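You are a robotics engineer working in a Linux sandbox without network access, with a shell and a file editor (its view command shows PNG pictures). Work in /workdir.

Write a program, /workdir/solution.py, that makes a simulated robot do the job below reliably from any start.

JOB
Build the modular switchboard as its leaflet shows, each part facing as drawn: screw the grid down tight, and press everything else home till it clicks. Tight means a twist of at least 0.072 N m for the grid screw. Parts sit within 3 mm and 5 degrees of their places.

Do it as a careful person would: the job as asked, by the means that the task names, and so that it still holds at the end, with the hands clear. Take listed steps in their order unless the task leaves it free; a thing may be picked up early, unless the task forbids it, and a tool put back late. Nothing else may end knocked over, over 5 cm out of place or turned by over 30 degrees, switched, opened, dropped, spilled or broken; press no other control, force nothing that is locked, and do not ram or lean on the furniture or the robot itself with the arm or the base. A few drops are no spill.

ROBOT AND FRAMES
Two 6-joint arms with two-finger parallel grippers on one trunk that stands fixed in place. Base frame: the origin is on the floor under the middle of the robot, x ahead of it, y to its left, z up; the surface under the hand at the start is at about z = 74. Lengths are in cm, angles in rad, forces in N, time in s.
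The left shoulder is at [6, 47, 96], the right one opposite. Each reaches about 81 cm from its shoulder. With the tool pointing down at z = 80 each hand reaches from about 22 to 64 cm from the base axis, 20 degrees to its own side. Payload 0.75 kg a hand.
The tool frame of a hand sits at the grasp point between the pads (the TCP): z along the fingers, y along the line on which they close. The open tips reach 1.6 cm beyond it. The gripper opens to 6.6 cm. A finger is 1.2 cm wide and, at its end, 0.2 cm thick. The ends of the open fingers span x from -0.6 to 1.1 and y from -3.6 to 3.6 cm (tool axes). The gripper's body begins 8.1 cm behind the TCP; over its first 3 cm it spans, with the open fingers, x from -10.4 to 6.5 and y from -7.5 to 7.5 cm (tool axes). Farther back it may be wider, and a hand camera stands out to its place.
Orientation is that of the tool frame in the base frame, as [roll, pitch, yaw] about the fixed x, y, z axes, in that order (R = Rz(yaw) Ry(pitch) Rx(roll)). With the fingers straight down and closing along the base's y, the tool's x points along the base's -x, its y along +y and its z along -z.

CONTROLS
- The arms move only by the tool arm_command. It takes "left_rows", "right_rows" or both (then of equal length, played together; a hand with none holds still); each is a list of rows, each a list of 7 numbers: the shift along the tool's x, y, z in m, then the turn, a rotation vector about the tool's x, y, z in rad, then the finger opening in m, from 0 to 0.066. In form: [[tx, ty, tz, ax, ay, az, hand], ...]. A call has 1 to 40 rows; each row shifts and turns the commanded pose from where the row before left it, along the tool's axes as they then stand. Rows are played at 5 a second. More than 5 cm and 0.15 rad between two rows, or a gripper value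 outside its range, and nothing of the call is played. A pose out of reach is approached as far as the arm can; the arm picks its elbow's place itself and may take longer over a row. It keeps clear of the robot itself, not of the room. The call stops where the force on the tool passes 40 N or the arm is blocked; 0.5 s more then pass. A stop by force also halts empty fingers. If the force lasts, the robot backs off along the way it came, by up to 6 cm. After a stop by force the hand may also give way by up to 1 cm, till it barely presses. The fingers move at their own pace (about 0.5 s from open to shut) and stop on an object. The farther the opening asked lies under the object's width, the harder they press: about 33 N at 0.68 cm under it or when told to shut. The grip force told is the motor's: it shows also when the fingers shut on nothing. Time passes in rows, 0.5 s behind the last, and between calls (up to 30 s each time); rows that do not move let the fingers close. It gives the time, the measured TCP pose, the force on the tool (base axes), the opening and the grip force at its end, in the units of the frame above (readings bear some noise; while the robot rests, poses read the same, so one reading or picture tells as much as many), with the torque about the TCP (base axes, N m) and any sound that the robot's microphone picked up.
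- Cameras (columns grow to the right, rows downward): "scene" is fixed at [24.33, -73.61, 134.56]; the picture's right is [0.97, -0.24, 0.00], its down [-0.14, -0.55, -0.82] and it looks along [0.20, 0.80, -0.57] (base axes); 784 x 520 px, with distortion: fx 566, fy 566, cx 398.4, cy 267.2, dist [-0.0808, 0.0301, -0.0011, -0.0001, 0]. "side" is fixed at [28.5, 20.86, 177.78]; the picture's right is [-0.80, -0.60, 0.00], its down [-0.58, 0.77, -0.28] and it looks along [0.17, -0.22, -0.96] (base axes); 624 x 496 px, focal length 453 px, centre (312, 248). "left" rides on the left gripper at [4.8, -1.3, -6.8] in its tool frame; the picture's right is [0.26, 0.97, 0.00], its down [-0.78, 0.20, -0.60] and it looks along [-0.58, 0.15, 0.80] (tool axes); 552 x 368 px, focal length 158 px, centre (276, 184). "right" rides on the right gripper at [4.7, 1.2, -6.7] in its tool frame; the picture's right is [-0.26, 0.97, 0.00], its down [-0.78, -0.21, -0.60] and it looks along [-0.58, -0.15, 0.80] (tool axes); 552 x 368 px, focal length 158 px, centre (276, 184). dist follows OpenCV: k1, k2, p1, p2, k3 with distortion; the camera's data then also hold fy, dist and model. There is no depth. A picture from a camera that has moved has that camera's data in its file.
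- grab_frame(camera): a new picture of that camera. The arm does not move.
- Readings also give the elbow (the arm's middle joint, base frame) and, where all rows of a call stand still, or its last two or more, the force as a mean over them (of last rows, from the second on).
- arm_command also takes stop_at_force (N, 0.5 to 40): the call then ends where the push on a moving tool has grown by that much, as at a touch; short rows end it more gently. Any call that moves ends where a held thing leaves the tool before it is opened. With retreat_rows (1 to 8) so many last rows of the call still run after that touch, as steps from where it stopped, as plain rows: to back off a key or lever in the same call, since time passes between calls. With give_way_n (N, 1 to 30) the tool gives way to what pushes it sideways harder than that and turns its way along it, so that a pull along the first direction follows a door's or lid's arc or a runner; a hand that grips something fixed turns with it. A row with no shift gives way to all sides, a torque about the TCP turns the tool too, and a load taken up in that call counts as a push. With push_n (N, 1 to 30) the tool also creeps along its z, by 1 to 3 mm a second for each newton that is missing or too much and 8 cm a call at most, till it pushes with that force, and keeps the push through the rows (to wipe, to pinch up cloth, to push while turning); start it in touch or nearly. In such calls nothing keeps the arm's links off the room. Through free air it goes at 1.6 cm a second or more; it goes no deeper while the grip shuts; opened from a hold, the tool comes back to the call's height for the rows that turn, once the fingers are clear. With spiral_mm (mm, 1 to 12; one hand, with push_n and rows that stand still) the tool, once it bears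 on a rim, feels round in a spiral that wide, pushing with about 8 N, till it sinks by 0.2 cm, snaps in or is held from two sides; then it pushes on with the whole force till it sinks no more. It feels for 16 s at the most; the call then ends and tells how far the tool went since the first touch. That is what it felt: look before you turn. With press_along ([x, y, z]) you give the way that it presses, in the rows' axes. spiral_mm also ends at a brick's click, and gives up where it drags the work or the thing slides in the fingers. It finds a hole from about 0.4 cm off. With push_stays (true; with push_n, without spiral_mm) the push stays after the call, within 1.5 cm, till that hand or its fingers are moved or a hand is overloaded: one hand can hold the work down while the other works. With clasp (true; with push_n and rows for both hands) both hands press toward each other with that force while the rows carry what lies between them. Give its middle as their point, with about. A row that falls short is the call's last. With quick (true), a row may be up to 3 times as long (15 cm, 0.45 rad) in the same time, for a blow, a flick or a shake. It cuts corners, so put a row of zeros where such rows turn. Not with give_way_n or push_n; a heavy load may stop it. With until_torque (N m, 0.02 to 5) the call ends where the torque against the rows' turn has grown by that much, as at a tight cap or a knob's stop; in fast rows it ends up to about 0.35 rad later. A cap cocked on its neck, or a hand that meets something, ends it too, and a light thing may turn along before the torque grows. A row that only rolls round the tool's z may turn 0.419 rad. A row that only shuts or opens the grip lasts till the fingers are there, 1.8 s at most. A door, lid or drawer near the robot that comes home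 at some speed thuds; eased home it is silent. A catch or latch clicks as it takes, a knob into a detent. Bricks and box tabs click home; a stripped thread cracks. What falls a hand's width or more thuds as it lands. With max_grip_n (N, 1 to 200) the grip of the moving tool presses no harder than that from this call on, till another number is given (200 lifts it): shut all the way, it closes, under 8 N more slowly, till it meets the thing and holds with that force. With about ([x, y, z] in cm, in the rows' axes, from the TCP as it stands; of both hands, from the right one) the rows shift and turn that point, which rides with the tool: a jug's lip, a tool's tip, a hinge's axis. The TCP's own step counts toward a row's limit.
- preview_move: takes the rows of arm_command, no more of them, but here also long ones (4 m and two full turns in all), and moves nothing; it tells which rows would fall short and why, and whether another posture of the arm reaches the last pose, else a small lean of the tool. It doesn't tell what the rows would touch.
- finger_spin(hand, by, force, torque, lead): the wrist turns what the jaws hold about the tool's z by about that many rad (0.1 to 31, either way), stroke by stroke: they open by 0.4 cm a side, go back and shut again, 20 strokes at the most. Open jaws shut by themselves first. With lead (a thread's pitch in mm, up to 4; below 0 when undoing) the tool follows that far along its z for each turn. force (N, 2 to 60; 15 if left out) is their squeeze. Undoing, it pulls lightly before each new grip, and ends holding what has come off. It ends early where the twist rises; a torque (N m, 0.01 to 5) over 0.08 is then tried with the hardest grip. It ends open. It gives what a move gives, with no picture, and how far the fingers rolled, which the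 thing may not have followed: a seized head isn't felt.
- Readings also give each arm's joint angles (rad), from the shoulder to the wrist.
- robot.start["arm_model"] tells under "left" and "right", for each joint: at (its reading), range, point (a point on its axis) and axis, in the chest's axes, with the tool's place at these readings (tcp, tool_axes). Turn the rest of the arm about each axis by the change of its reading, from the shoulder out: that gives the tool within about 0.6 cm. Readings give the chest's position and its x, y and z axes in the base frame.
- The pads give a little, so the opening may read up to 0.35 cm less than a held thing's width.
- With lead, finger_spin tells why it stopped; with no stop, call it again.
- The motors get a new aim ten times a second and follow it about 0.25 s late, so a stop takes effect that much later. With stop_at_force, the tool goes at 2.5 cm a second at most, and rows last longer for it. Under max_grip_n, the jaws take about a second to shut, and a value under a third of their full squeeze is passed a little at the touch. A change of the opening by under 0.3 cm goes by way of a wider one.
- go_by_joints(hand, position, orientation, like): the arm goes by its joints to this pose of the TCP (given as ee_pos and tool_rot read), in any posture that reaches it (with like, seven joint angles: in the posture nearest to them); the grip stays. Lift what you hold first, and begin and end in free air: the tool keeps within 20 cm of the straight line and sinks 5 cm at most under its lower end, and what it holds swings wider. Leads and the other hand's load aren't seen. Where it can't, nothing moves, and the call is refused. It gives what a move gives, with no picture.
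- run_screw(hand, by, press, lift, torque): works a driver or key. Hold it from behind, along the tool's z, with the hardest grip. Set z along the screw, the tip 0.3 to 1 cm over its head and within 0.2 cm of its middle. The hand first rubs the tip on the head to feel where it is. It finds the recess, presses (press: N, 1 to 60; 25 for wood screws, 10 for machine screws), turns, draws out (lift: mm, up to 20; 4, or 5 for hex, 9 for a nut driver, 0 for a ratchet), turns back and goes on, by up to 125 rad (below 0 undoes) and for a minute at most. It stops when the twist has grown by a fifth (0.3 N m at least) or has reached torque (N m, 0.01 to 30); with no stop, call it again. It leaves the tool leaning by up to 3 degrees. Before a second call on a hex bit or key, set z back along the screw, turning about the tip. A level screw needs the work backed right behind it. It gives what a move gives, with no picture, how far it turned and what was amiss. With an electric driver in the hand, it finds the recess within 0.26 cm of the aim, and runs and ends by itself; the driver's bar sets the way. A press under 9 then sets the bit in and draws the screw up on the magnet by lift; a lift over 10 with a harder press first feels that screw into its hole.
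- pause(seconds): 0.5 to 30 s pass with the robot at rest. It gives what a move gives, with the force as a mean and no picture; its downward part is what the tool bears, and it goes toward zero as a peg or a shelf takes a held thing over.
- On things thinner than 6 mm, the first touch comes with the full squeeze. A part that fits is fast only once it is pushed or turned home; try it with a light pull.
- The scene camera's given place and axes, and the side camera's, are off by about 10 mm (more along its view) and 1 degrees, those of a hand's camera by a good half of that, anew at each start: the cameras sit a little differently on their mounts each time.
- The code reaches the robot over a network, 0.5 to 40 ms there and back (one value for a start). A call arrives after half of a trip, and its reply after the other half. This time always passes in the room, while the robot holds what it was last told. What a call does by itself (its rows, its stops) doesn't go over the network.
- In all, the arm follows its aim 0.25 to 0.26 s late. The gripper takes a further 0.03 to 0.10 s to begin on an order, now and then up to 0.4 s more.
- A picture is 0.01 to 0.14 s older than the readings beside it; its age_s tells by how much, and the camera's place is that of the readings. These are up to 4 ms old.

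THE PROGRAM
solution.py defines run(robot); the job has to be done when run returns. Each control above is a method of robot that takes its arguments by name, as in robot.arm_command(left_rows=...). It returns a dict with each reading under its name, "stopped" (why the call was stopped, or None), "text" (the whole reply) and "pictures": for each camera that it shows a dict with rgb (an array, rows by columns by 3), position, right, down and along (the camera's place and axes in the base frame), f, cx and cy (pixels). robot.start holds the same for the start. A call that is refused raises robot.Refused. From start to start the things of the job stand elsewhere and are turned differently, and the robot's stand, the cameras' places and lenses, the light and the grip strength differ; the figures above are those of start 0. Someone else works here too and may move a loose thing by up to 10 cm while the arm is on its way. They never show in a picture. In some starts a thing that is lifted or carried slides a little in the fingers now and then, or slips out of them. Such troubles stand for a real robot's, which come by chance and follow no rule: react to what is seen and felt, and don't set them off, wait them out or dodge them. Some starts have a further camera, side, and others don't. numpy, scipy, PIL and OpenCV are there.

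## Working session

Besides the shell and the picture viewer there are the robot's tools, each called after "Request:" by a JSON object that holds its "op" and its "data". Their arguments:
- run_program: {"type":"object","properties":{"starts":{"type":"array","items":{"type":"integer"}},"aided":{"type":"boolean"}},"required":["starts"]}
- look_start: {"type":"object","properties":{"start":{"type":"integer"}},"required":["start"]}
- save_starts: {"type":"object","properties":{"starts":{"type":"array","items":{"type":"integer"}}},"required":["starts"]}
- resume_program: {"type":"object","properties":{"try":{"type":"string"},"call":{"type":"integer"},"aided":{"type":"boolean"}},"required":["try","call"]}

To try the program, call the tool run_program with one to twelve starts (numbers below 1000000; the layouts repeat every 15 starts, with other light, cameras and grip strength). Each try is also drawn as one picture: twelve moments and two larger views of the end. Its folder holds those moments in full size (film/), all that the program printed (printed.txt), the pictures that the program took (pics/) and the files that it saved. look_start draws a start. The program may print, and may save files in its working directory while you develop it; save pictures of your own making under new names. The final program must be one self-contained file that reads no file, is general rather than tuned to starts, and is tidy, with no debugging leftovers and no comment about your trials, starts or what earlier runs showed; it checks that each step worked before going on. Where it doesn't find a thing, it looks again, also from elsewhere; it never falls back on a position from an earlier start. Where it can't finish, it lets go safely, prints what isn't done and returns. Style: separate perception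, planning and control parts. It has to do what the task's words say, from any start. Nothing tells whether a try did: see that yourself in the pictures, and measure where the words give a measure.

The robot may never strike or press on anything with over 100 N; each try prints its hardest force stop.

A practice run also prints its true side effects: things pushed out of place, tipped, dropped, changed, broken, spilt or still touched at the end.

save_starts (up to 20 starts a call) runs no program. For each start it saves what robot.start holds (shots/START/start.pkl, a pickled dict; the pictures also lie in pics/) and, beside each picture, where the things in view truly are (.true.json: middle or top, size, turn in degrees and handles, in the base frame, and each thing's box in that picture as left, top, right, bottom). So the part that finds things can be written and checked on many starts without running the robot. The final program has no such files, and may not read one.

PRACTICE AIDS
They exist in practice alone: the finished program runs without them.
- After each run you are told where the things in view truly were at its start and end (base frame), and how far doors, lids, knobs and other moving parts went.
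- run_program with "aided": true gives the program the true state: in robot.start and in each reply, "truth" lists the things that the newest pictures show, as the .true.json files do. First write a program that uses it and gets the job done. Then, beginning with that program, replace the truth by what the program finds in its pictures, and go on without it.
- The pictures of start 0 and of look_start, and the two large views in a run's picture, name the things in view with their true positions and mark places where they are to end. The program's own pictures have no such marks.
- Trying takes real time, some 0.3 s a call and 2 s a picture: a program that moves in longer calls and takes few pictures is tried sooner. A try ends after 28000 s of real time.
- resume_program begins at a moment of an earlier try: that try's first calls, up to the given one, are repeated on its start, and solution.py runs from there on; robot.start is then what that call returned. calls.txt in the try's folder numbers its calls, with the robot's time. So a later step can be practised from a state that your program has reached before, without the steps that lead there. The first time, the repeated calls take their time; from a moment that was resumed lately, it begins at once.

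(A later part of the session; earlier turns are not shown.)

View /workdir/v/sc0.png

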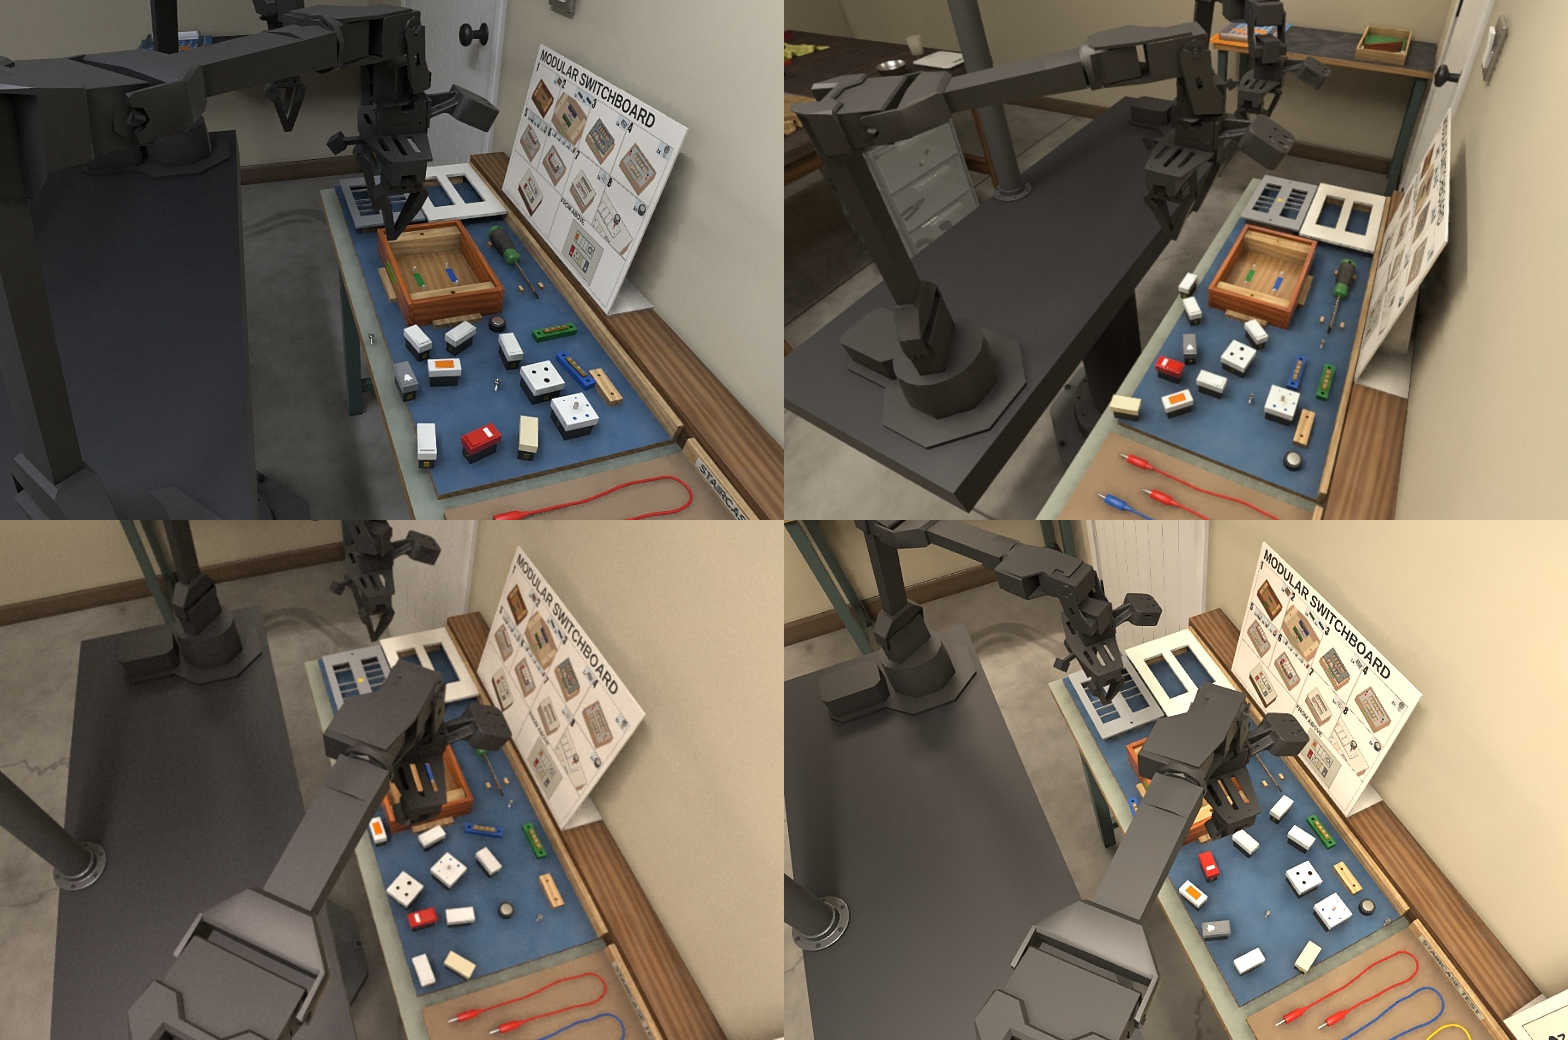

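View /workdir/v/sc1.png

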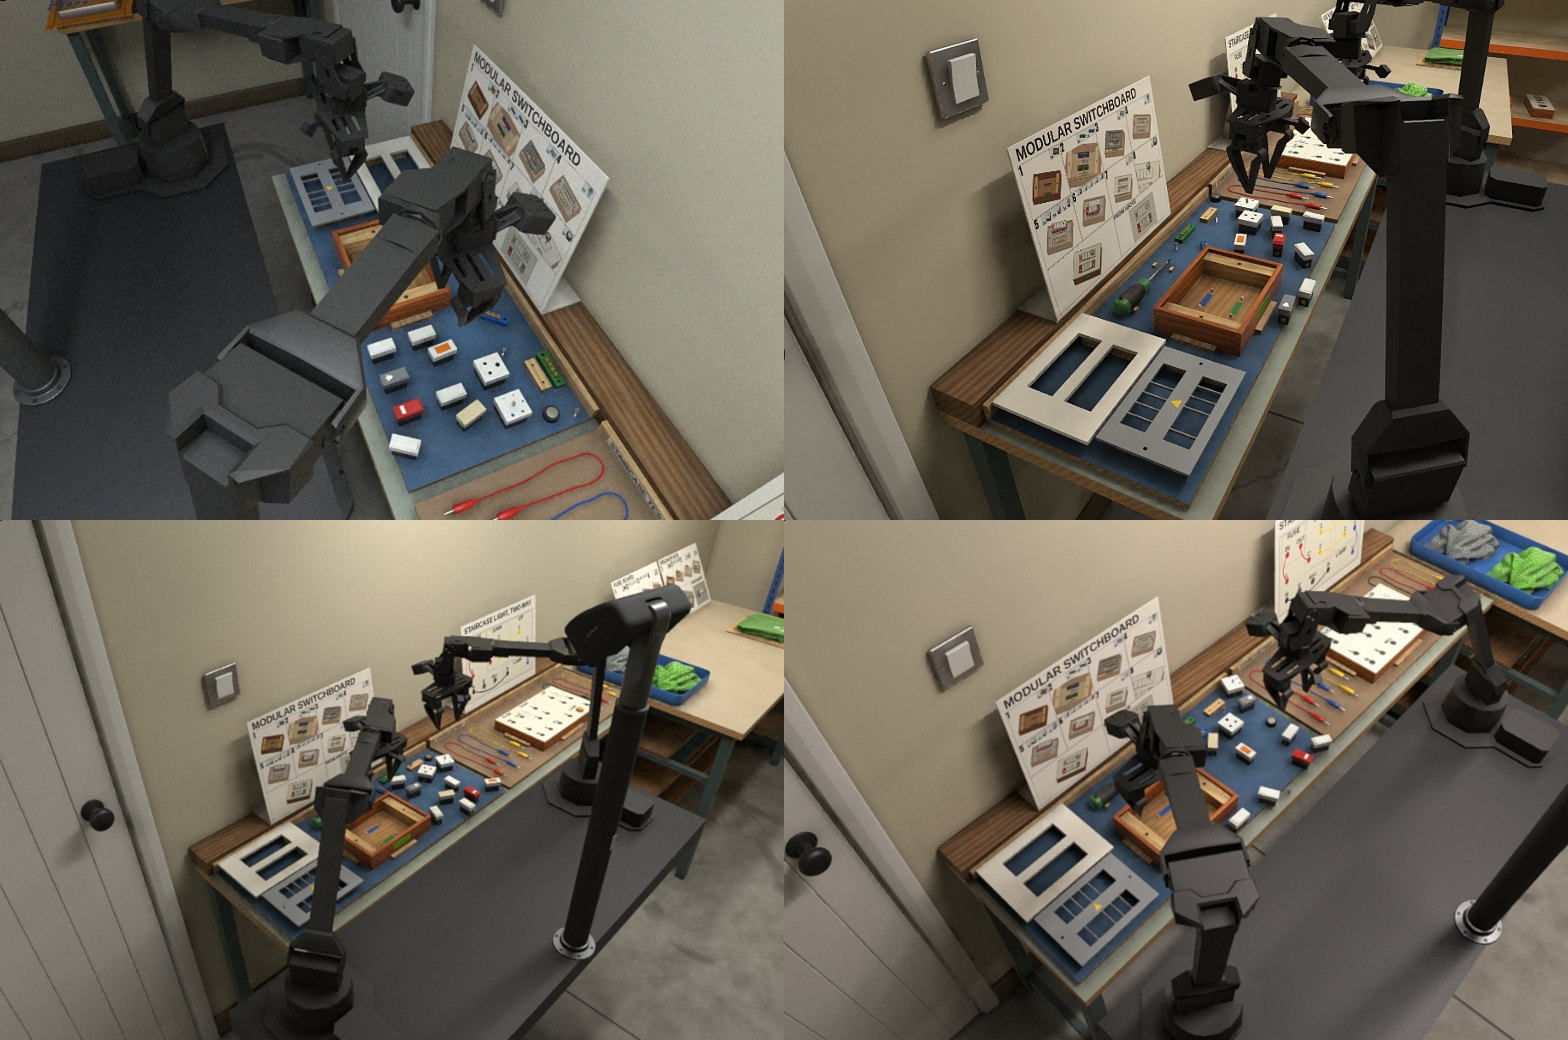

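View /workdir/v/sc2.png

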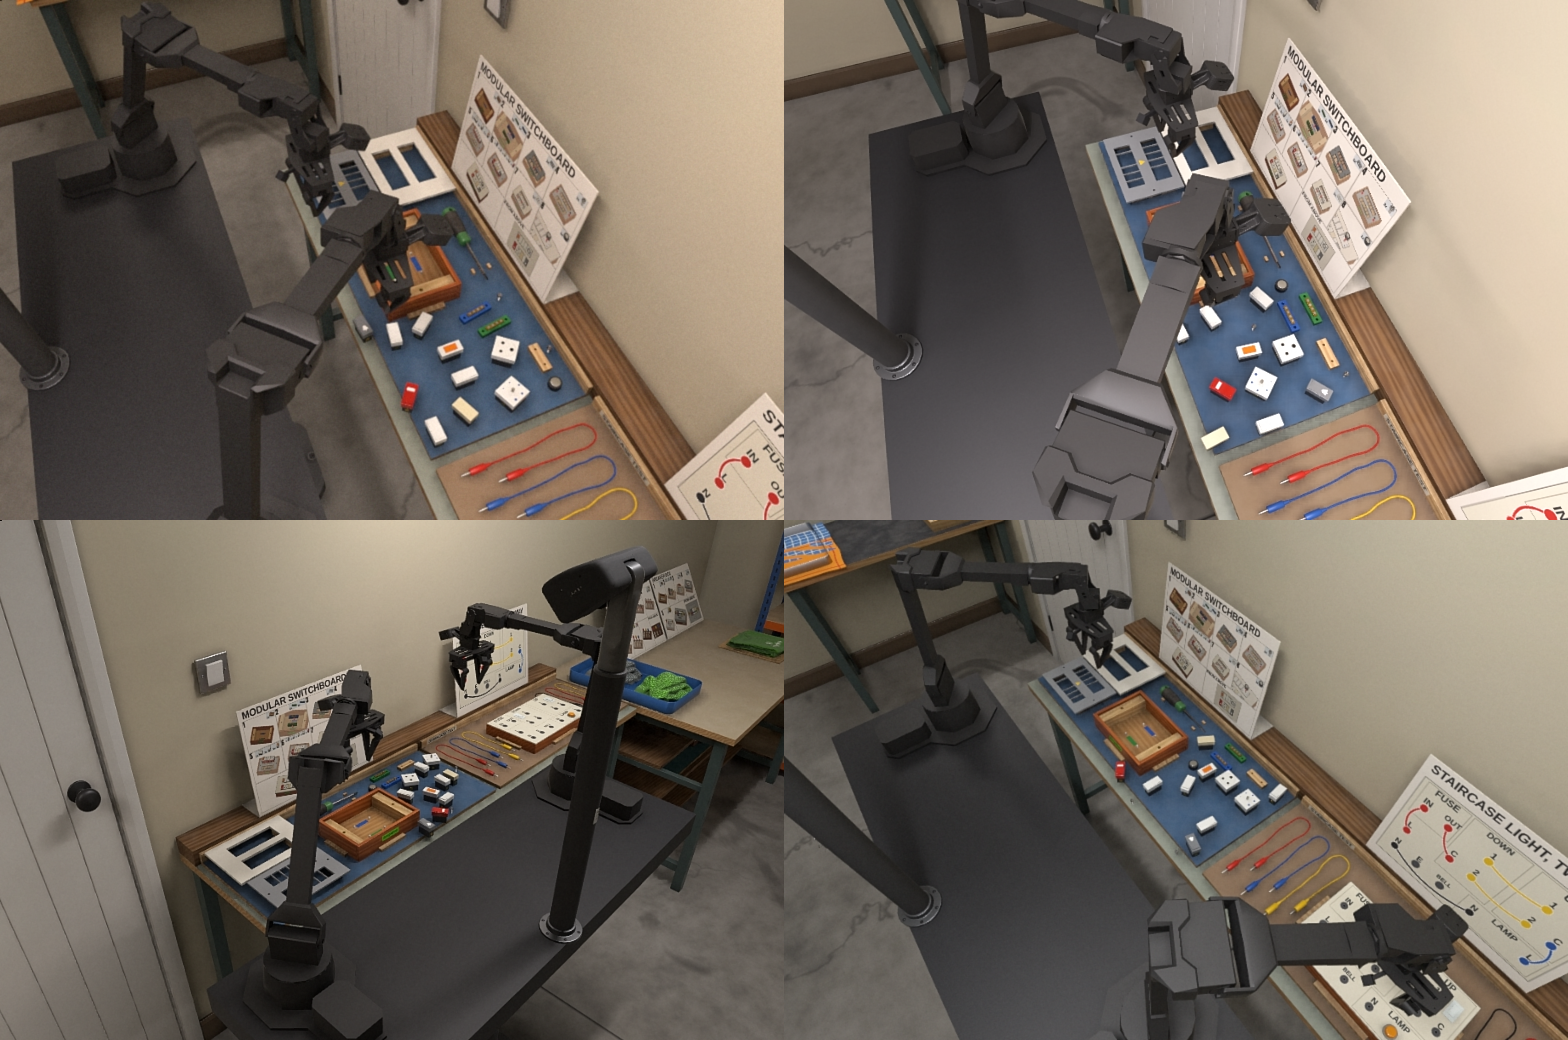

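```bash
cd /workdir; python3 -c "
import json,glob,pickle
import numpy as np
np.set_printoptions(precision=2,suppress=True,linewidth=200)
for s in range(20):
    d=pickle.load(open(f'shots/{s}/start.pkl','rb'))
    seen={}
    for f in glob.glob(f'shots/{s}/pics/*.true.json'):
        for t in json.load(open(f))['things']:
            seen[(t['name'],tuple(t['centre']))]=t
    p=d['pictures']
    print('---',s,d['left_ee_pos'],d['right_ee_pos'],d['chest position'],[(c,p[c]['f'],p[c]['rgb'].shape[:2]) for c in p])
    if s<15: print('   ',' '.join('%s(%.0f,%.0f,%.0f%s)'%(t['name'].split()[0][:3]+t['name'].split()[1][:2],t['centre'][0],t['centre'][1],t['yaw'],'' if t['foot_top_z'][0]>75 and t['tilt']==0 else ' z%.1f t%d'%(t['foot_top_z'][0],t['tilt'])) for k,t in sorted(seen.items())))
"
```

```text
--- 0 [28.0, 7.06, 106.25] [36.7, -19.83, 103.05] [0.0, -0.01, 95.98] [('scene', 566.0, (520, 784)), ('right', 157.9, (368, 552)), ('left', 157.9, (368, 552)), ('side', 452.9, (496, 624))]
    ambin(44,-21,79) blune(63,-24,100) crebl(51,-35,155) fanre(58,-33,-90) greea(64,-16,2) grebe(38,-22,4) gremo(46,29,-90) grisc(36,-10,55 z74.0 t0) grisc(51,-25,-160) redpo(45,-34,104) socmo(57,-26,-178) whico(62,29,-90) whiro(38,-33,166) whiro(42,-15,-164) whiro(49,-15,-62) whiro(55,-20,-4)
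--- 1 [33.71, 10.43, 104.02] [35.51, -26.68, 109.21] [-0.01, -0.0, 96.0] [('scene', 487.2, (520, 784)), ('right', 157.9, (368, 552)), ('left', 157.9, (368, 552)), ('side', 681.4, (496, 624))]
    ambin(36,-33,134) blune(52,-18,-90) crebl(29,-37,103) fanre(52,-27,-89) greea(57,-18,-90) grebe(34,-22,25) gremo(36,29,-90) grisc(47,-27,159) grisc(55,-11,31) redpo(32,-27,-90) socmo(42,-21,-10) whico(52,29,-90) whiro(27,-6,-2 z74.0 t0) whiro(31,-13,-138) whiro(40,-27,-90) whiro(43,-14,-132)
--- 2 [36.27, 20.65, 104.63] [31.71, -15.59, 105.34] [-0.01, -0.0, 96.01] [('scene', 518.3, (520, 784)), ('right', 157.9, (368, 552)), ('left', 157.9, (368, 552)), ('side', 488.4, (496, 624))]
    ambin(30,-4,1) blune(49,-9,-26) crebl(36,-31,-138) fanre(40,-15,30) greea(57,-14,-90) grebe(28,17,129) gremo(36,34,-90) grisc(52,-28,11) grisc(56,-5,-17) redpo(32,-22,-90) socmo(31,-17,-55) whico(52,34,-90) whiro(30,-31,-177) whiro(39,-24,-100) whiro(39,-8,104) whiro(47,-16,17)
--- 3 [33.24, 11.94, 100.64] [36.52, -20.2, 104.1] [0.0, 0.01, 96.02] [('scene', 556.4, (520, 784)), ('right', 157.9, (368, 552)), ('left', 157.9, (368, 552)), ('side', 561.2, (496, 624))]
    ambin(35,-20,-159) blune(34,0,-97) crebl(46,-37,116) fanre(54,-33,-177) greea(62,-18,-90) grebe(35,-27,-112) gremo(41,29,-90) grisc(45,-28,43) grisc(62,-38,-48) redpo(40,-16,-7) socmo(53,-26,-90) whico(57,29,-90) whiro(38,-34,-90) whiro(48,-15,-163) whiro(57,-19,-156) whiro(58,-12,-68)
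--- 4 [33.61, 10.61, 102.81] [39.09, -20.97, 102.45] [0.01, 0.01, 96.01] [('scene', 540.0, (520, 784)), ('right', 157.9, (368, 552)), ('left', 157.9, (368, 552)), ('side', 468.8, (496, 624))]
    ambin(42,-14,93) blune(54,-9,136) crebl(42,-27,-74) fanre(48,-28,-90) greea(59,-23,-91) grebe(32,-16,-90) gremo(36,34,-90) grisc(52,-17,-160) grisc(58,-32,111) redpo(32,-22,-90) socmo(48,-20,-90) whico(52,34,-90) whiro(30,-28,-125) whiro(32,-10,-90) whiro(40,-22,-90) whiro(40,-10,-90)
--- 5 [33.72, 10.44, 104.02] [26.53, -11.3, 107.55] [0.01, -0.01, 95.99] [('scene', 564.9, (520, 784)), ('right', 157.9, (368, 552)), ('left', 157.9, (368, 552)), ('side', 446.6, (496, 624))]
    ambin(44,-12,-166) blune(50,-9,-54) crebl(40,-29,-90) fanre(48,-28,-90) greea(57,-14,-90) grebe(28,5,-176) gremo(36,34,-90) grisc(53,-22,45) grisc(56,-7,125) redpo(36,-16,12) socmo(45,-22,-90) whico(52,34,-90) whiro(27,-3,-179 z74.0 t0) whiro(31,-14,-137) whiro(32,-29,-90) whiro(39,-22,-156)
--- 6 [35.08, 2.73, 99.49] [35.15, -22.56, 105.65] [-0.01, 0.0, 96.01] [('scene', 649.7, (520, 784)), ('right', 157.9, (368, 552)), ('left', 157.9, (368, 552)), ('side', 462.3, (496, 624))]
    ambin(31,-41,-34) blare(56,-40,90) blune(54,-17,-177) crebl(37,-26,-30) fanre(49,-39,155) greea(57,-24,-90) grebe(46,-22,-11) gremo(36,24,-90) redpo(32,-32,-90) socmo(49,-31,24) whico(52,24,-90) whiro(30,-27,84) whiro(34,-18,67) whiro(40,-32,-90) whiro(52,-22,146) woowa(40,-3,-90)
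--- 7 [32.97, 29.72, 101.67] [28.75, -3.13, 106.33] [-0.0, 0.01, 95.99] [('scene', 649.7, (520, 784)), ('right', 157.9, (368, 552)), ('left', 157.9, (368, 552)), ('side', 681.4, (496, 624))]
    ambin(40,-6,-90) blare(42,-19,-97) blune(52,-4,-90) crebl(48,-3,-140) fanre(57,-21,-115) greea(57,-4,-90) grebe(50,-19,-16) gremo(36,44,-90) grisc(54,-14,102) redpo(29,-14,-75) socmo(48,-10,-90) whico(52,44,-90) whiro(28,-0,-65) whiro(29,-21,-31) whiro(29,9,-1) whiro(36,-18,-172)
--- 8 [34.22, 8.39, 97.43] [38.17, -16.64, 97.47] [0.01, -0.01, 96.02] [('scene', 649.7, (520, 784)), ('right', 157.9, (368, 552)), ('left', 157.9, (368, 552)), ('side', 580.6, (496, 624))]
    ambin(50,-21,-90) blune(59,-14,-170) crebl(47,-34,-158) fanre(56,-34,-70) greea(61,-19,-173) grebe(37,-9,7 z74.0 t0) gremo(46,29,-90) grisc(65,-13,28) grisc(68,-28,89) redpo(39,-27,143) socmo(60,-25,-131) whico(62,29,-90) whiro(40,-35,0) whiro(42,-14,-10) whiro(48,-14,128) whiro(50,-27,-90)
--- 9 [37.65, 17.94, 100.85] [32.54, -13.58, 102.86] [0.01, -0.01, 95.99] [('scene', 504.5, (520, 784)), ('right', 157.9, (368, 552)), ('left', 157.9, (368, 552)), ('side', 680.7, (496, 624))]
    ambin(41,-18,-97) blune(52,-14,-90) crebl(29,-31,97) fanre(41,-25,131) greea(57,-14,-90) grebe(50,-30,37) gremo(36,34,-90) grisc(44,-14,26) grisc(57,-29,48) redpo(34,-24,-141) socmo(48,-20,-90) whico(52,34,-90) whiro(30,-10,5) whiro(37,-9,13) whiro(39,-32,89) whiro(48,-9,24)
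--- 10 [34.74, 5.58, 103.53] [39.79, -42.38, 106.45] [0.01, 0.01, 96.0] [('scene', 649.7, (520, 784)), ('right', 157.9, (368, 552)), ('left', 157.9, (368, 552)), ('side', 535.3, (496, 624))]
    ambin(38,-25,108) blare(54,-17,178) blune(52,-24,-90) crebl(40,-36,-90) fanre(50,-39,-120) greea(57,-24,-90) grebe(28,-13,-91) gremo(36,24,-90) redpo(30,-20,-55) socmo(47,-26,57) whico(52,24,-90) whiro(33,-26,4) whiro(40,-32,-90) whiro(42,-19,107) whiro(49,-33,92) woowa(40,-3,-90)
--- 11 [38.82, 25.42, 101.35] [37.18, -65.22, 96.66] [-0.01, -0.01, 96.01] [('scene', 483.2, (520, 784)), ('right', 157.9, (368, 552)), ('left', 157.9, (368, 552)), ('side', 681.4, (496, 624))]
    ambin(51,-5,86) blare(50,0,-152) blune(57,-4,-90) crebl(57,3,59) fanre(53,-18,-90) greea(62,-4,-90) grebe(35,-20,165) gremo(41,44,-90) redpo(33,9,144) socmo(53,-10,-90) state(47,-66,-90) whico(57,44,-90) whiro(38,0,-90) whiro(41,-17,-97) whiro(45,-5,119) whiro(61,-21,100)
--- 12 [30.4, 18.17, 110.11] [34.43, -7.31, 97.46] [-0.01, -0.01, 95.99] [('scene', 542.1, (520, 784)), ('right', 157.9, (368, 552)), ('left', 157.9, (368, 552)), ('side', 681.4, (496, 624))]
    ambin(39,-23,93) blare(56,-24,90) blune(52,-8,-90) crebl(29,-4,44) fanre(48,-20,-122) greea(57,-8,-90) grebe(44,-5,71) gremo(36,39,-90) grisc(39,-28,46) redpo(32,-17,-90) socmo(32,-10,53) whico(52,39,-90) whiro(26,6,-9 z74.0 t0) whiro(31,-23,-63) whiro(40,-17,-90) whiro(40,-9,-89)
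--- 13 [33.24, 11.79, 102.44] [31.7, -15.38, 103.08] [0.01, 0.0, 96.0] [('scene', 649.7, (520, 784)), ('right', 157.9, (368, 552)), ('left', 157.9, (368, 552)), ('side', 613.8, (496, 624))]
    ambin(39,-20,68) blare(36,-29,-98) blune(52,-14,-90) crebl(32,-16,4) fanre(50,-28,-101) greea(57,-14,-90) grebe(51,-6,3) gremo(36,34,-90) grisc(38,-25,-145) redpo(30,-29,179) socmo(48,-20,-90) whico(52,34,-90) whiro(28,-3,47) whiro(29,-9,-11) whiro(37,-11,95) whiro(48,-14,179)
--- 14 [26.25, 12.18, 108.35] [27.25, -9.6, 105.82] [0.0, -0.01, 96.02] [('scene', 627.9, (520, 784)), ('right', 157.9, (368, 552)), ('left', 157.9, (368, 552)), ('side', 597.3, (496, 624))]
    ambin(44,-18,70) blune(59,-13,-178) crebl(35,-14,66) fanre(46,-24,-103) greea(62,-18,-90) grebe(38,-21,-90) gremo(41,29,-90) grisc(39,-29,-119) grisc(56,-6,154) redpo(32,-31,-6 z74.0 t0) socmo(62,-36,-131) whico(57,29,-90) whiro(48,-34,29) whiro(52,-12,85) whiro(53,-24,119) whiro(56,-1,-2)
--- 15 [39.49, 13.22, 97.5] [35.84, -21.33, 100.58] [0.01, 0.01, 96.0] [('scene', 604.4, (520, 784)), ('right', 157.9, (368, 552)), ('left', 157.9, (368, 552)), ('side', 454.6, (496, 624))]
--- 16 [27.31, 9.44, 105.56] [30.67, -17.61, 109.08] [-0.0, -0.0, 95.98] [('scene', 518.5, (520, 784)), ('right', 157.9, (368, 552)), ('left', 157.9, (368, 552)), ('side', 681.4, (496, 624))]
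--- 17 [27.17, 9.79, 106.2] [31.74, -15.52, 103.74] [-0.0, 0.02, 96.01] [('scene', 527.8, (520, 784)), ('right', 157.9, (368, 552)), ('left', 157.9, (368, 552)), ('side', 681.4, (496, 624))]
--- 18 [34.5, 7.32, 103.36] [37.2, -18.84, 100.21] [0.0, 0.0, 96.01] [('scene', 649.7, (520, 784)), ('right', 157.9, (368, 552)), ('left', 157.9, (368, 552)), ('side', 676.5, (496, 624))]
--- 19 [33.56, 10.64, 99.84] [31.21, -16.49, 107.78] [0.01, -0.01, 96.01] [('scene', 649.7, (520, 784)), ('right', 157.9, (368, 552)), ('left', 157.9, (368, 552)), ('side', 453.6, (496, 624))]
```

```bash
cd /workdir; mkdir -p dev; cat > dev/util.py <<'EOF'
import numpy as np, cv2, pickle, json, glob
np.set_printoptions(precision=2,suppress=True,linewidth=200)
def ray(c,uv):
    K=np.array([[c['f'],0,c['cx']],[0,c.get('fy',c['f']),c['cy']],[0,0,1]],float)
    p=cv2.undistortPoints(np.array([[uv]],float),K,np.array(c.get('dist',[0]*5),float))[0,0]
    d=p[0]*np.array(c['right'])+p[1]*np.array(c['down'])+np.array(c['along'])
    return np.array(c['position'],float),d/np.linalg.norm(d)
def tri(rs):
    A=0;b=0
    for o,d in rs:
        M=np.eye(3)-np.outer(d,d);A=A+M;b=b+M@o
    return np.linalg.solve(A,b)
def onz(c,uv,z):
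    o,d=ray(c,uv);return o+d*(z-o[2])/d[2]
EOF
python3 -c "
from dev.util import *
p=pickle.load(open('shots/0/start.pkl','rb'))['pictures']
for a,b in [((541,44),(69,216)),((688,127),(236,43)),((502,189),(152,271)),((608,314),(283,135)),((537,297),(254,203)),((495,232),(208,251))]:
    print(tri([ray(p['scene'],a),ray(p['side'],b)]))
for s in (6,10,7,11):
  for f in glob.glob(f'shots/{s}/pics/*.true.json'):
    for t in json.load(open(f))['things']:
        if t['name'][:3] in ('woo','bla','sta'): print(s,t)
"
```

```text
[ 75.05  24.32 109.75]
[ 75.09 -17.53 109.39]
[70.44 23.97 80.95]
[ 68.34 -19.5   82.17]
[65.71 -3.76 74.05]
[64.72 12.85 77.87]
6 {'name': 'black regulator knob', 'centre': [55.7, -39.5, 75.9], 'size': [2.7, 2.7, 1.5], 'yaw': 90.0, 'tilt': 0, 'foot_top_z': [75.2, 76.7], 'box': [263, 96, 274, 109]}
6 {'name': 'wooden wall box', 'centre': [40.2, -3.0, 77.7], 'size': [22.5, 16.0, 5.0], 'yaw': -90.0, 'tilt': 0, 'foot_top_z': [75.2, 80.2], 'box': [244, 207, 339, 315]}
6 {'name': 'black regulator knob', 'centre': [55.7, -39.5, 75.9], 'size': [2.7, 2.7, 1.5], 'yaw': 90.0, 'tilt': 0, 'foot_top_z': [75.2, 76.7], 'box': [424, 234, 433, 242]}
6 {'name': 'wooden wall box', 'centre': [40.2, -3.0, 77.7], 'size': [22.5, 16.0, 5.0], 'yaw': -90.0, 'tilt': 0, 'foot_top_z': [75.2, 80.2], 'box': [344, 271, 431, 351]}
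6 {'name': 'black regulator knob', 'centre': [55.7, -39.5, 75.9], 'size': [2.7, 2.7, 1.5], 'yaw': 90.0, 'tilt': 0, 'foot_top_z': [75.2, 76.7], 'box': [238, 189, 248, 199]}
6 {'name': 'wooden wall box', 'centre': [40.2, -3.0, 77.7], 'size': [22.5, 16.0, 5.0], 'yaw': -90.0, 'tilt': 0, 'foot_top_z': [75.2, 80.2], 'box': [316, 10, 485, 155]}
6 {'name': 'black regulator knob', 'centre': [55.7, -39.5, 75.9], 'size': [2.7, 2.7, 1.5], 'yaw': 90.0, 'tilt': 0, 'foot_top_z': [75.2, 76.7]}
6 {'name': 'wooden wall box', 'centre': [40.2, -3.0, 77.7], 'size': [22.5, 16.0, 5.0], 'yaw': -90.0, 'tilt': 0, 'foot_top_z': [75.2, 80.2], 'box': [145, 41, 316, 173]}
10 {'name': 'black regulator knob', 'centre': [53.6, -17.0, 75.9], 'size': [2.7, 2.7, 1.5], 'yaw': 178.0, 'tilt': 0, 'foot_top_z': [75.2, 76.7], 'box': [313, 162, 326, 176]}
10 {'name': 'wooden wall box', 'centre': [40.2, -3.0, 77.7], 'size': [22.5, 16.0, 5.0], 'yaw': -90.0, 'tilt': 0, 'foot_top_z': [75.2, 80.2], 'box': [213, 187, 345, 305]}
10 {'name': 'black regulator knob', 'centre': [53.6, -17.0, 75.9], 'size': [2.7, 2.7, 1.5], 'yaw': 178.0, 'tilt': 0, 'foot_top_z': [75.2, 76.7], 'box': [368, 265, 377, 272]}
10 {'name': 'wooden wall box', 'centre': [40.2, -3.0, 77.7], 'size': [22.5, 16.0, 5.0], 'yaw': -90.0, 'tilt': 0, 'foot_top_z': [75.2, 80.2], 'box': [318, 267, 420, 342]}
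10 {'name': 'black regulator knob', 'centre': [53.6, -17.0, 75.9], 'size': [2.7, 2.7, 1.5], 'yaw': 178.0, 'tilt': 0, 'foot_top_z': [75.2, 76.7], 'box': [386, 117, 402, 131]}
10 {'name': 'wooden wall box', 'centre': [40.2, -3.0, 77.7], 'size': [22.5, 16.0, 5.0], 'yaw': -90.0, 'tilt': 0, 'foot_top_z': [75.2, 80.2], 'box': [410, 0, 552, 97]}
10 {'name': 'black regulator knob', 'centre': [53.6, -17.0, 75.9], 'size': [2.7, 2.7, 1.5], 'yaw': 178.0, 'tilt': 0, 'foot_top_z': [75.2, 76.7]}
10 {'name': 'wooden wall box', 'centre': [40.2, -3.0, 77.7], 'size': [22.5, 16.0, 5.0], 'yaw': -90.0, 'tilt': 0, 'foot_top_z': [75.2, 80.2], 'box': [131, 25, 295, 169]}
7 {'name': 'black regulator knob', 'centre': [42.5, -19.4, 75.9], 'size': [2.7, 2.7, 1.5], 'yaw': -97.0, 'tilt': 0, 'foot_top_z': [75.2, 76.7], 'box': [160, 301, 174, 314]}
7 {'name': 'black regulator knob', 'centre': [42.5, -19.4, 75.9], 'size': [2.7, 2.7, 1.5], 'yaw': -97.0, 'tilt': 0, 'foot_top_z': [75.2, 76.7], 'box': [481, 196, 493, 208]}
7 {'name': 'black regulator knob', 'centre': [42.5, -19.4, 75.9], 'size': [2.7, 2.7, 1.5], 'yaw': -97.0, 'tilt': 0, 'foot_top_z': [75.2, 76.7], 'box': [233, 165, 244, 175]}
7 {'name': 'black regulator knob', 'centre': [42.5, -19.4, 75.9], 'size': [2.7, 2.7, 1.5], 'yaw': -97.0, 'tilt': 0, 'foot_top_z': [75.2, 76.7]}
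11 {'name': 'black regulator knob', 'centre': [50.5, 0.0, 75.9], 'size': [2.7, 2.7, 1.5], 'yaw': -152.0, 'tilt': 0, 'foot_top_z': [75.2, 76.7], 'box': [382, 223, 394, 236]}
11 {'name': 'staircase test panel', 'centre': [46.7, -65.5, 77.7], 'size': [34.0, 20.0, 5.0], 'yaw': -90.0, 'tilt': 0, 'foot_top_z': [75.2, 80.2], 'box': [550, 305, 624, 425]}
11 {'name': 'black regulator knob', 'centre': [50.5, 0.0, 75.9], 'size': [2.7, 2.7, 1.5], 'yaw': -152.0, 'tilt': 0, 'foot_top_z': [75.2, 76.7], 'box': [404, 240, 415, 251]}
11 {'name': 'staircase test panel', 'centre': [46.7, -65.5, 77.7], 'size': [34.0, 20.0, 5.0], 'yaw': -90.0, 'tilt': 0, 'foot_top_z': [75.2, 80.2], 'box': [515, 360, 700, 541]}
11 {'name': 'black regulator knob', 'centre': [50.5, 0.0, 75.9], 'size': [2.7, 2.7, 1.5], 'yaw': -152.0, 'tilt': 0, 'foot_top_z': [75.2, 76.7]}
11 {'name': 'staircase test panel', 'centre': [46.7, -65.5, 77.7], 'size': [34.0, 20.0, 5.0], 'yaw': -90.0, 'tilt': 0, 'foot_top_z': [75.2, 80.2], 'box': [175, 56, 413, 215]}
11 {'name': 'black regulator knob', 'centre': [50.5, 0.0, 75.9], 'size': [2.7, 2.7, 1.5], 'yaw': -152.0, 'tilt': 0, 'foot_top_z': [75.2, 76.7], 'box': [126, 119, 146, 135]}
11 {'name': 'staircase test panel', 'centre': [46.7, -65.5, 77.7], 'size': [34.0, 20.0, 5.0], 'yaw': -90.0, 'tilt': 0, 'foot_top_z': [75.2, 80.2]}
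```

Request:
{"op": "look_start", "data": {"start": 6}}

```text
clock: 0.0
left_ee_pos: [35.08, 2.73, 99.49]
left_tool_rot: [3.126, -0.011, 3.137]
left_contact_force: [-1.4, 0.2, 0.3]
left_ft_torque: [0.02, 0.0, -0.01]
left_width: 6.6
left_grip_force: 0.1
left_joint angles: [0.99, 0.688, 0.0, 0.749, 0.0, 1.726, 0.984]
left_elbow: [18.99, 27.19, 115.4]
right_ee_pos: [35.15, -22.56, 105.65]
right_tool_rot: [-3.131, -0.01, -3.138]
right_contact_force: [0.4, -0.4, 0.2]
right_ft_torque: [0.01, 0.0, 0.0]
right_width: 6.6
right_grip_force: 0.0
right_joint angles: [0.698, 0.08, 0.0, 1.485, 0.0, 1.592, 0.693]
right_elbow: [12.39, -41.6, 125.41]
chest position: [-0.01, 0.0, 96.01]
chest axes: [[1.0, 0.0, 0.0], [0.0, 1.0, 0.0], [0.0, 0.0, 1.0]]
pictures: runs/002_start6/pics/000_scene.png, runs/002_start6/pics/000_right.png, runs/002_start6/pics/000_left.png, runs/002_start6/pics/000_side.png
```

```bash
cd /workdir; cat > dev/base.py <<'EOF'
import numpy as np, cv2, pickle, time
from scipy.spatial.transform import Rotation as Rot
np.set_printoptions(precision=2,suppress=True,linewidth=200)
DOWN=np.diag([-1.,1.,-1.])
def rz(a): return Rot.from_rotvec([0,0,a]).as_matrix()
def ry(a): return Rot.from_rotvec([0,a,0]).as_matrix()
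def rx(a): return Rot.from_rotvec([a,0,0]).as_matrix()
LOG=[]
def rec(tag,r):
    LOG.append((tag,{k:v for k,v in r.items()}))
def dump():
    pickle.dump(LOG,open('log.pkl','wb'))
class Arm:
    def __init__(s,robot,side):
        s.robot=robot;s.side=side;s.take(robot.start);s.cp=s.p.copy();s.cR=s.R.copy();s.open=6.6
    def take(s,r):
        s.r=r;s.p=np.array(r[s.side+'_ee_pos'],float);s.R=Rot.from_euler('xyz',r[s.side+'_tool_rot']).as_matrix()
        s.F=np.array(r[s.side+'_contact_force']);s.w=r[s.side+'_width'];s.q=np.array(r[s.side+'_joint angles'])
    def rows(s,p,R,step=3.,turn=.12,n=None):
        p=np.array(p,float);rv=Rot.from_matrix(s.cR.T@R).as_rotvec()
        n=n or int(max(1,np.ceil(np.linalg.norm(p-s.cp)/step),np.ceil(np.linalg.norm(rv)/turn)))
        out=[];Rk=s.cR
        for i in range(n):
            out.append([*(Rk.T@(p-s.cp)/n/100),*(rv/n),s.open/100]);Rk=Rk@Rot.from_rotvec(rv/n).as_matrix()
        return [[float(x) for x in r] for r in out]
    def go(s,p,R=None,step=3.,turn=.12,tag='go',hold=0,**kw):
        R=s.cR if R is None else R
        rows=s.rows(p,R,step,turn)+[[0,0,0,0,0,0,s.open/100]]*hold
        for i in range(0,len(rows),40):
            t=time.time()
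            r=s.robot.arm_command(**{s.side+'_rows':rows[i:i+40]},**kw);s.take(r);rec(tag,r)
        s.cp=np.array(p,float);s.cR=R
        print(s.side,tag,'t',r['clock'],'cmd',s.cp,'err',s.p-s.cp,np.degrees(Rot.from_matrix(s.R@R.T).as_rotvec()),'F',s.F,'w',s.w,'q',s.q,r['stopped'],list(r.get('pictures',{})),'%.1fs'%(time.time()-t))
        return r
    def look(s,cam=None):
        t=time.time()
        r=s.robot.grab_frame(camera=cam or s.side);rec('look',r);print('  look %.1fs'%(time.time()-t));return r
EOF
cat dev/base.py > solution.py; cat >> solution.py <<'EOF'
def run(robot):
    import os
    print(os.getcwd(), os.listdir('.'))
    L=Arm(robot,'left');R=Arm(robot,'right')
    rec('start',robot.start)
    r=R.go([36,-35,103],DOWN);print(r['text']);print(r.keys())
    R.go([36,-35,103],DOWN);R.go([36,-35,103],DOWN)
    r=R.look();print(r['text'],r.keys())
    T=ry(-np.radians(60))@DOWN
    for (x,y,z) in [(62,16,106),(62,4,106),(62,-9,106),(61,-9,97),(61,4,97),(61,16,97),(60,16,90),(60,4,90),(60,-9,90)]:
        L.go([x+2,y,z],rz(-.25)@T@rz(.26));L.look()
    L.go([50,15,100],DOWN)
    for p in [(46,29,92),(60,29,92),(52,8,94)]:
        L.go(p,DOWN@rz(.26));L.look()
    L.go([36,35,103],DOWN)
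    for p in [(45,-32,88),(45,-20,88),(58,-32,88),(58,-20,88),(50,-6,90)]:
        R.go(p,DOWN@rz(-.26));R.look()
    R.go([36,-45,103],DOWN)
    R.look('scene');R.look('side')
    dump()
EOF
```

```text
(no output)
```

Request:
{"op": "run_program", "data": {"starts": [0], "aided": true}}

```text
start 0: the program ran to its end; ended at 39 s after 43 calls; force stops 0; side effects: none; picture: runs/003_start0/film.png
truly, at the start (base frame, cm): grey module grid middle [46.2, 29.0, 77.6], turned -90.0 degrees; blue neutral bar middle [63.4, -24.4, 75.9], turned 100.0 degrees; green earth bar middle [64.2, -16.2, 75.9], turned 2.0 degrees; grid screw middle [36.2, -9.9, 74.9], turned 55.0 degrees; grid screw middle [51.0, -24.6, 76.1], turned -160.0 degrees; amber indicator module middle [44.2, -21.4, 76.9], turned 79.0 degrees; white rocker switch middle [48.7, -15.3, 76.9], turned -62.0 degrees; white rocker switch middle [42.2, -14.8, 76.9], turned -164.0 degrees; white rocker switch middle [38.3, -32.8, 76.9], turned 166.0 degrees; fan regulator middle [58.2, -33.0, 77.4], turned -90.0 degrees; red power switch middle [44.9, -34.1, 76.9], turned 104.0 degrees; socket module middle [56.7, -26.5, 76.9], turned -178.0 degrees; cream blank module middle [50.9, -34.8, 76.9], turned 155.0 degrees; white rocker switch middle [54.9, -19.7, 76.9], turned -4.0 degrees; grey bell push middle [38.5, -21.8, 76.9], turned 4.0 degrees; white cover plate middle [61.8, 29.0, 77.7], turned -90.0 degrees
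truly, at the end (base frame, cm): grey module grid middle [46.2, 29.0, 77.6], turned -90.0 degrees; blue neutral bar middle [63.4, -24.4, 75.9], turned 100.0 degrees; green earth bar middle [64.2, -16.2, 75.9], turned 2.0 degrees; grid screw middle [36.2, -9.9, 74.9], turned 55.0 degrees; amber indicator module middle [44.2, -21.4, 76.9], turned 79.0 degrees; white rocker switch middle [48.7, -15.3, 76.9], turned -62.0 degrees; white rocker switch middle [42.2, -14.8, 76.9], turned -164.0 degrees; white rocker switch middle [38.3, -32.8, 76.9], turned 166.0 degrees; fan regulator middle [58.2, -33.0, 77.4], turned -90.0 degrees; red power switch middle [44.9, -34.1, 76.9], turned 104.0 degrees; socket module middle [56.7, -26.5, 76.9], turned -178.0 degrees; cream blank module middle [50.9, -34.8, 76.9], turned 155.0 degrees; white rocker switch middle [54.9, -19.7, 76.9], turned -4.0 degrees; grey bell push middle [38.5, -21.8, 76.9], turned 4.0 degrees; white cover plate middle [61.8, 29.0, 77.7], turned -90.0 degrees; black regulator knob middle [56.1, -12.3, 75.9], turned -59.0 degrees
.31] [-0.32  1.48  0.31] F [ 5.9 -2.2 -3.5] w 6.59 q [ 0.34  0.41  0.    1.69 -1.3   0.08  1.1 ] None [] 1.0s
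  look 0.5s
left go t 14.0 cmd [62. 16. 90.] err [ 0.12 12.14  0.42] [-1.22  0.28  0.15] F [1. 1. 1.] w 6.59 q [ 0.35  0.48  0.    1.8  -2.72  0.2   2.54] None [] 0.8s
  look 0.5s
left go t 15.3 cmd [62.  4. 90.] err [-0.37 11.88 -0.08] [-0.39  0.48 -0.62] F [-4.2  2.4  2.3] w 6.59 q [ 0.6   0.62  0.    1.54 -1.7   0.29  1.63] None [] 0.7s
  look 0.4s
left go t 16.9 cmd [62. -9. 90.] err [-0.28 11.99 -0.01] [-0.23  0.41 -0.32] F [-5.9  6.   1.5] w 6.59 q [ 0.79  0.9   0.    1.   -1.08  0.52  1.05] None [] 0.8s
  look 0.9s
left go t 19.4 cmd [ 50.  15. 100.] err [ 0.03 12.34 -1.37] [0.2  1.32 0.09] F [ 1.6 -0.4 -2.2] w 6.59 q [0.42 0.46 0.   1.16 0.01 1.54 0.42] None [] 1.1s
left go t 21.1 cmd [46. 29. 92.] err [-0.05 11.97 -0.68] [-0.64  1.53  0.32] F [ 6.5 -0.5 -0.5] w 6.59 q [ 0.14  0.26  0.    1.73  0.02  1.18 -0.12] None [] 0.8s
  look 0.5s
left go t 22.8 cmd [60. 29. 92.] err [-0.14 11.97 -0.25] [-0.95  0.37  0.14] F [-7.9  0.7 -1.8] w 6.59 q [ 0.1   0.73  0.    0.93  0.02  1.49 -0.15] None [] 1.0s
  look 0.8s
left go t 25.0 cmd [52.  8. 94.] err [-0.21 12.01 -0.14] [-0.7   0.6  -0.32] F [-6.9  4.2 -1.5] w 6.59 q [0.53 0.67 0.   0.97 0.01 1.51 0.26] None [] 1.2s
  look 0.5s
left go t 27.7 cmd [ 36.  35. 103.] err [ 0.26 12.19 -0.37] [-0.89  0.52 -0.09] F [4.7 0.4 0.9] w 6.59 q [-0.02 -0.17  0.    1.88  0.02  1.45 -0.02] None [] 1.2s
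right go t 29.4 cmd [ 45. -32.  88.] err [-0.48  0.04  0.11] [0.26 0.49 0.2 ] F [-5.3 -1.1  0.2] w 6.59 q [0.37 0.32 0.   1.75 0.01 1.07 0.1 ] None [] 0.7s
  look 0.9s
right go t 30.7 cmd [ 45. -20.  88.] err [-0.21  0.03  0.15] [0.45 0.   0.26] F [-5.8 -3.8  0.3] w 6.59 q [0.61 0.5  0.   1.47 0.01 1.18 0.34] None [] 0.8s
  look 0.5s
right go t 32.5 cmd [ 58. -32.  88.] err [-0.17 -0.09 -0.04] [ 0.2   0.05 -0.31] F [-8.3 -2.8 -0.8] w 6.59 q [0.28 0.74 0.   1.04 0.01 1.36 0.02] None [] 1.2s
  look 0.6s
right go t 33.8 cmd [ 58. -20.  88.] err [-0.18  0.27  0.03] [0.28 0.19 0.43] F [-10.7  -5.4  -0.8] w 6.59 q [0.48 1.01 0.   0.52 0.01 1.61 0.21] None [] 1.1s
  look 0.6s
right go t 35.3 cmd [50. -6. 90.] err [ 2.38 -4.5  -0.67] [0.06 0.13 0.32] F [-5.6 -4.1 -0.1] w 6.59 q [0.67 1.11 0.   0.28 0.   1.75 0.4 ] None [] 1.0s
  look 0.8s
right go t 39.0 cmd [ 36. -45. 103.] err [ 2.75 -4.71 -1.08] [0.61 0.4  0.2 ] F [ 6.4 -0.1  0. ] w 6.59 q [-0.09 -0.09  0.    1.81  0.01  1.43 -0.09] None [] 2.0s
  look 0.9s
  look 0.5s
```

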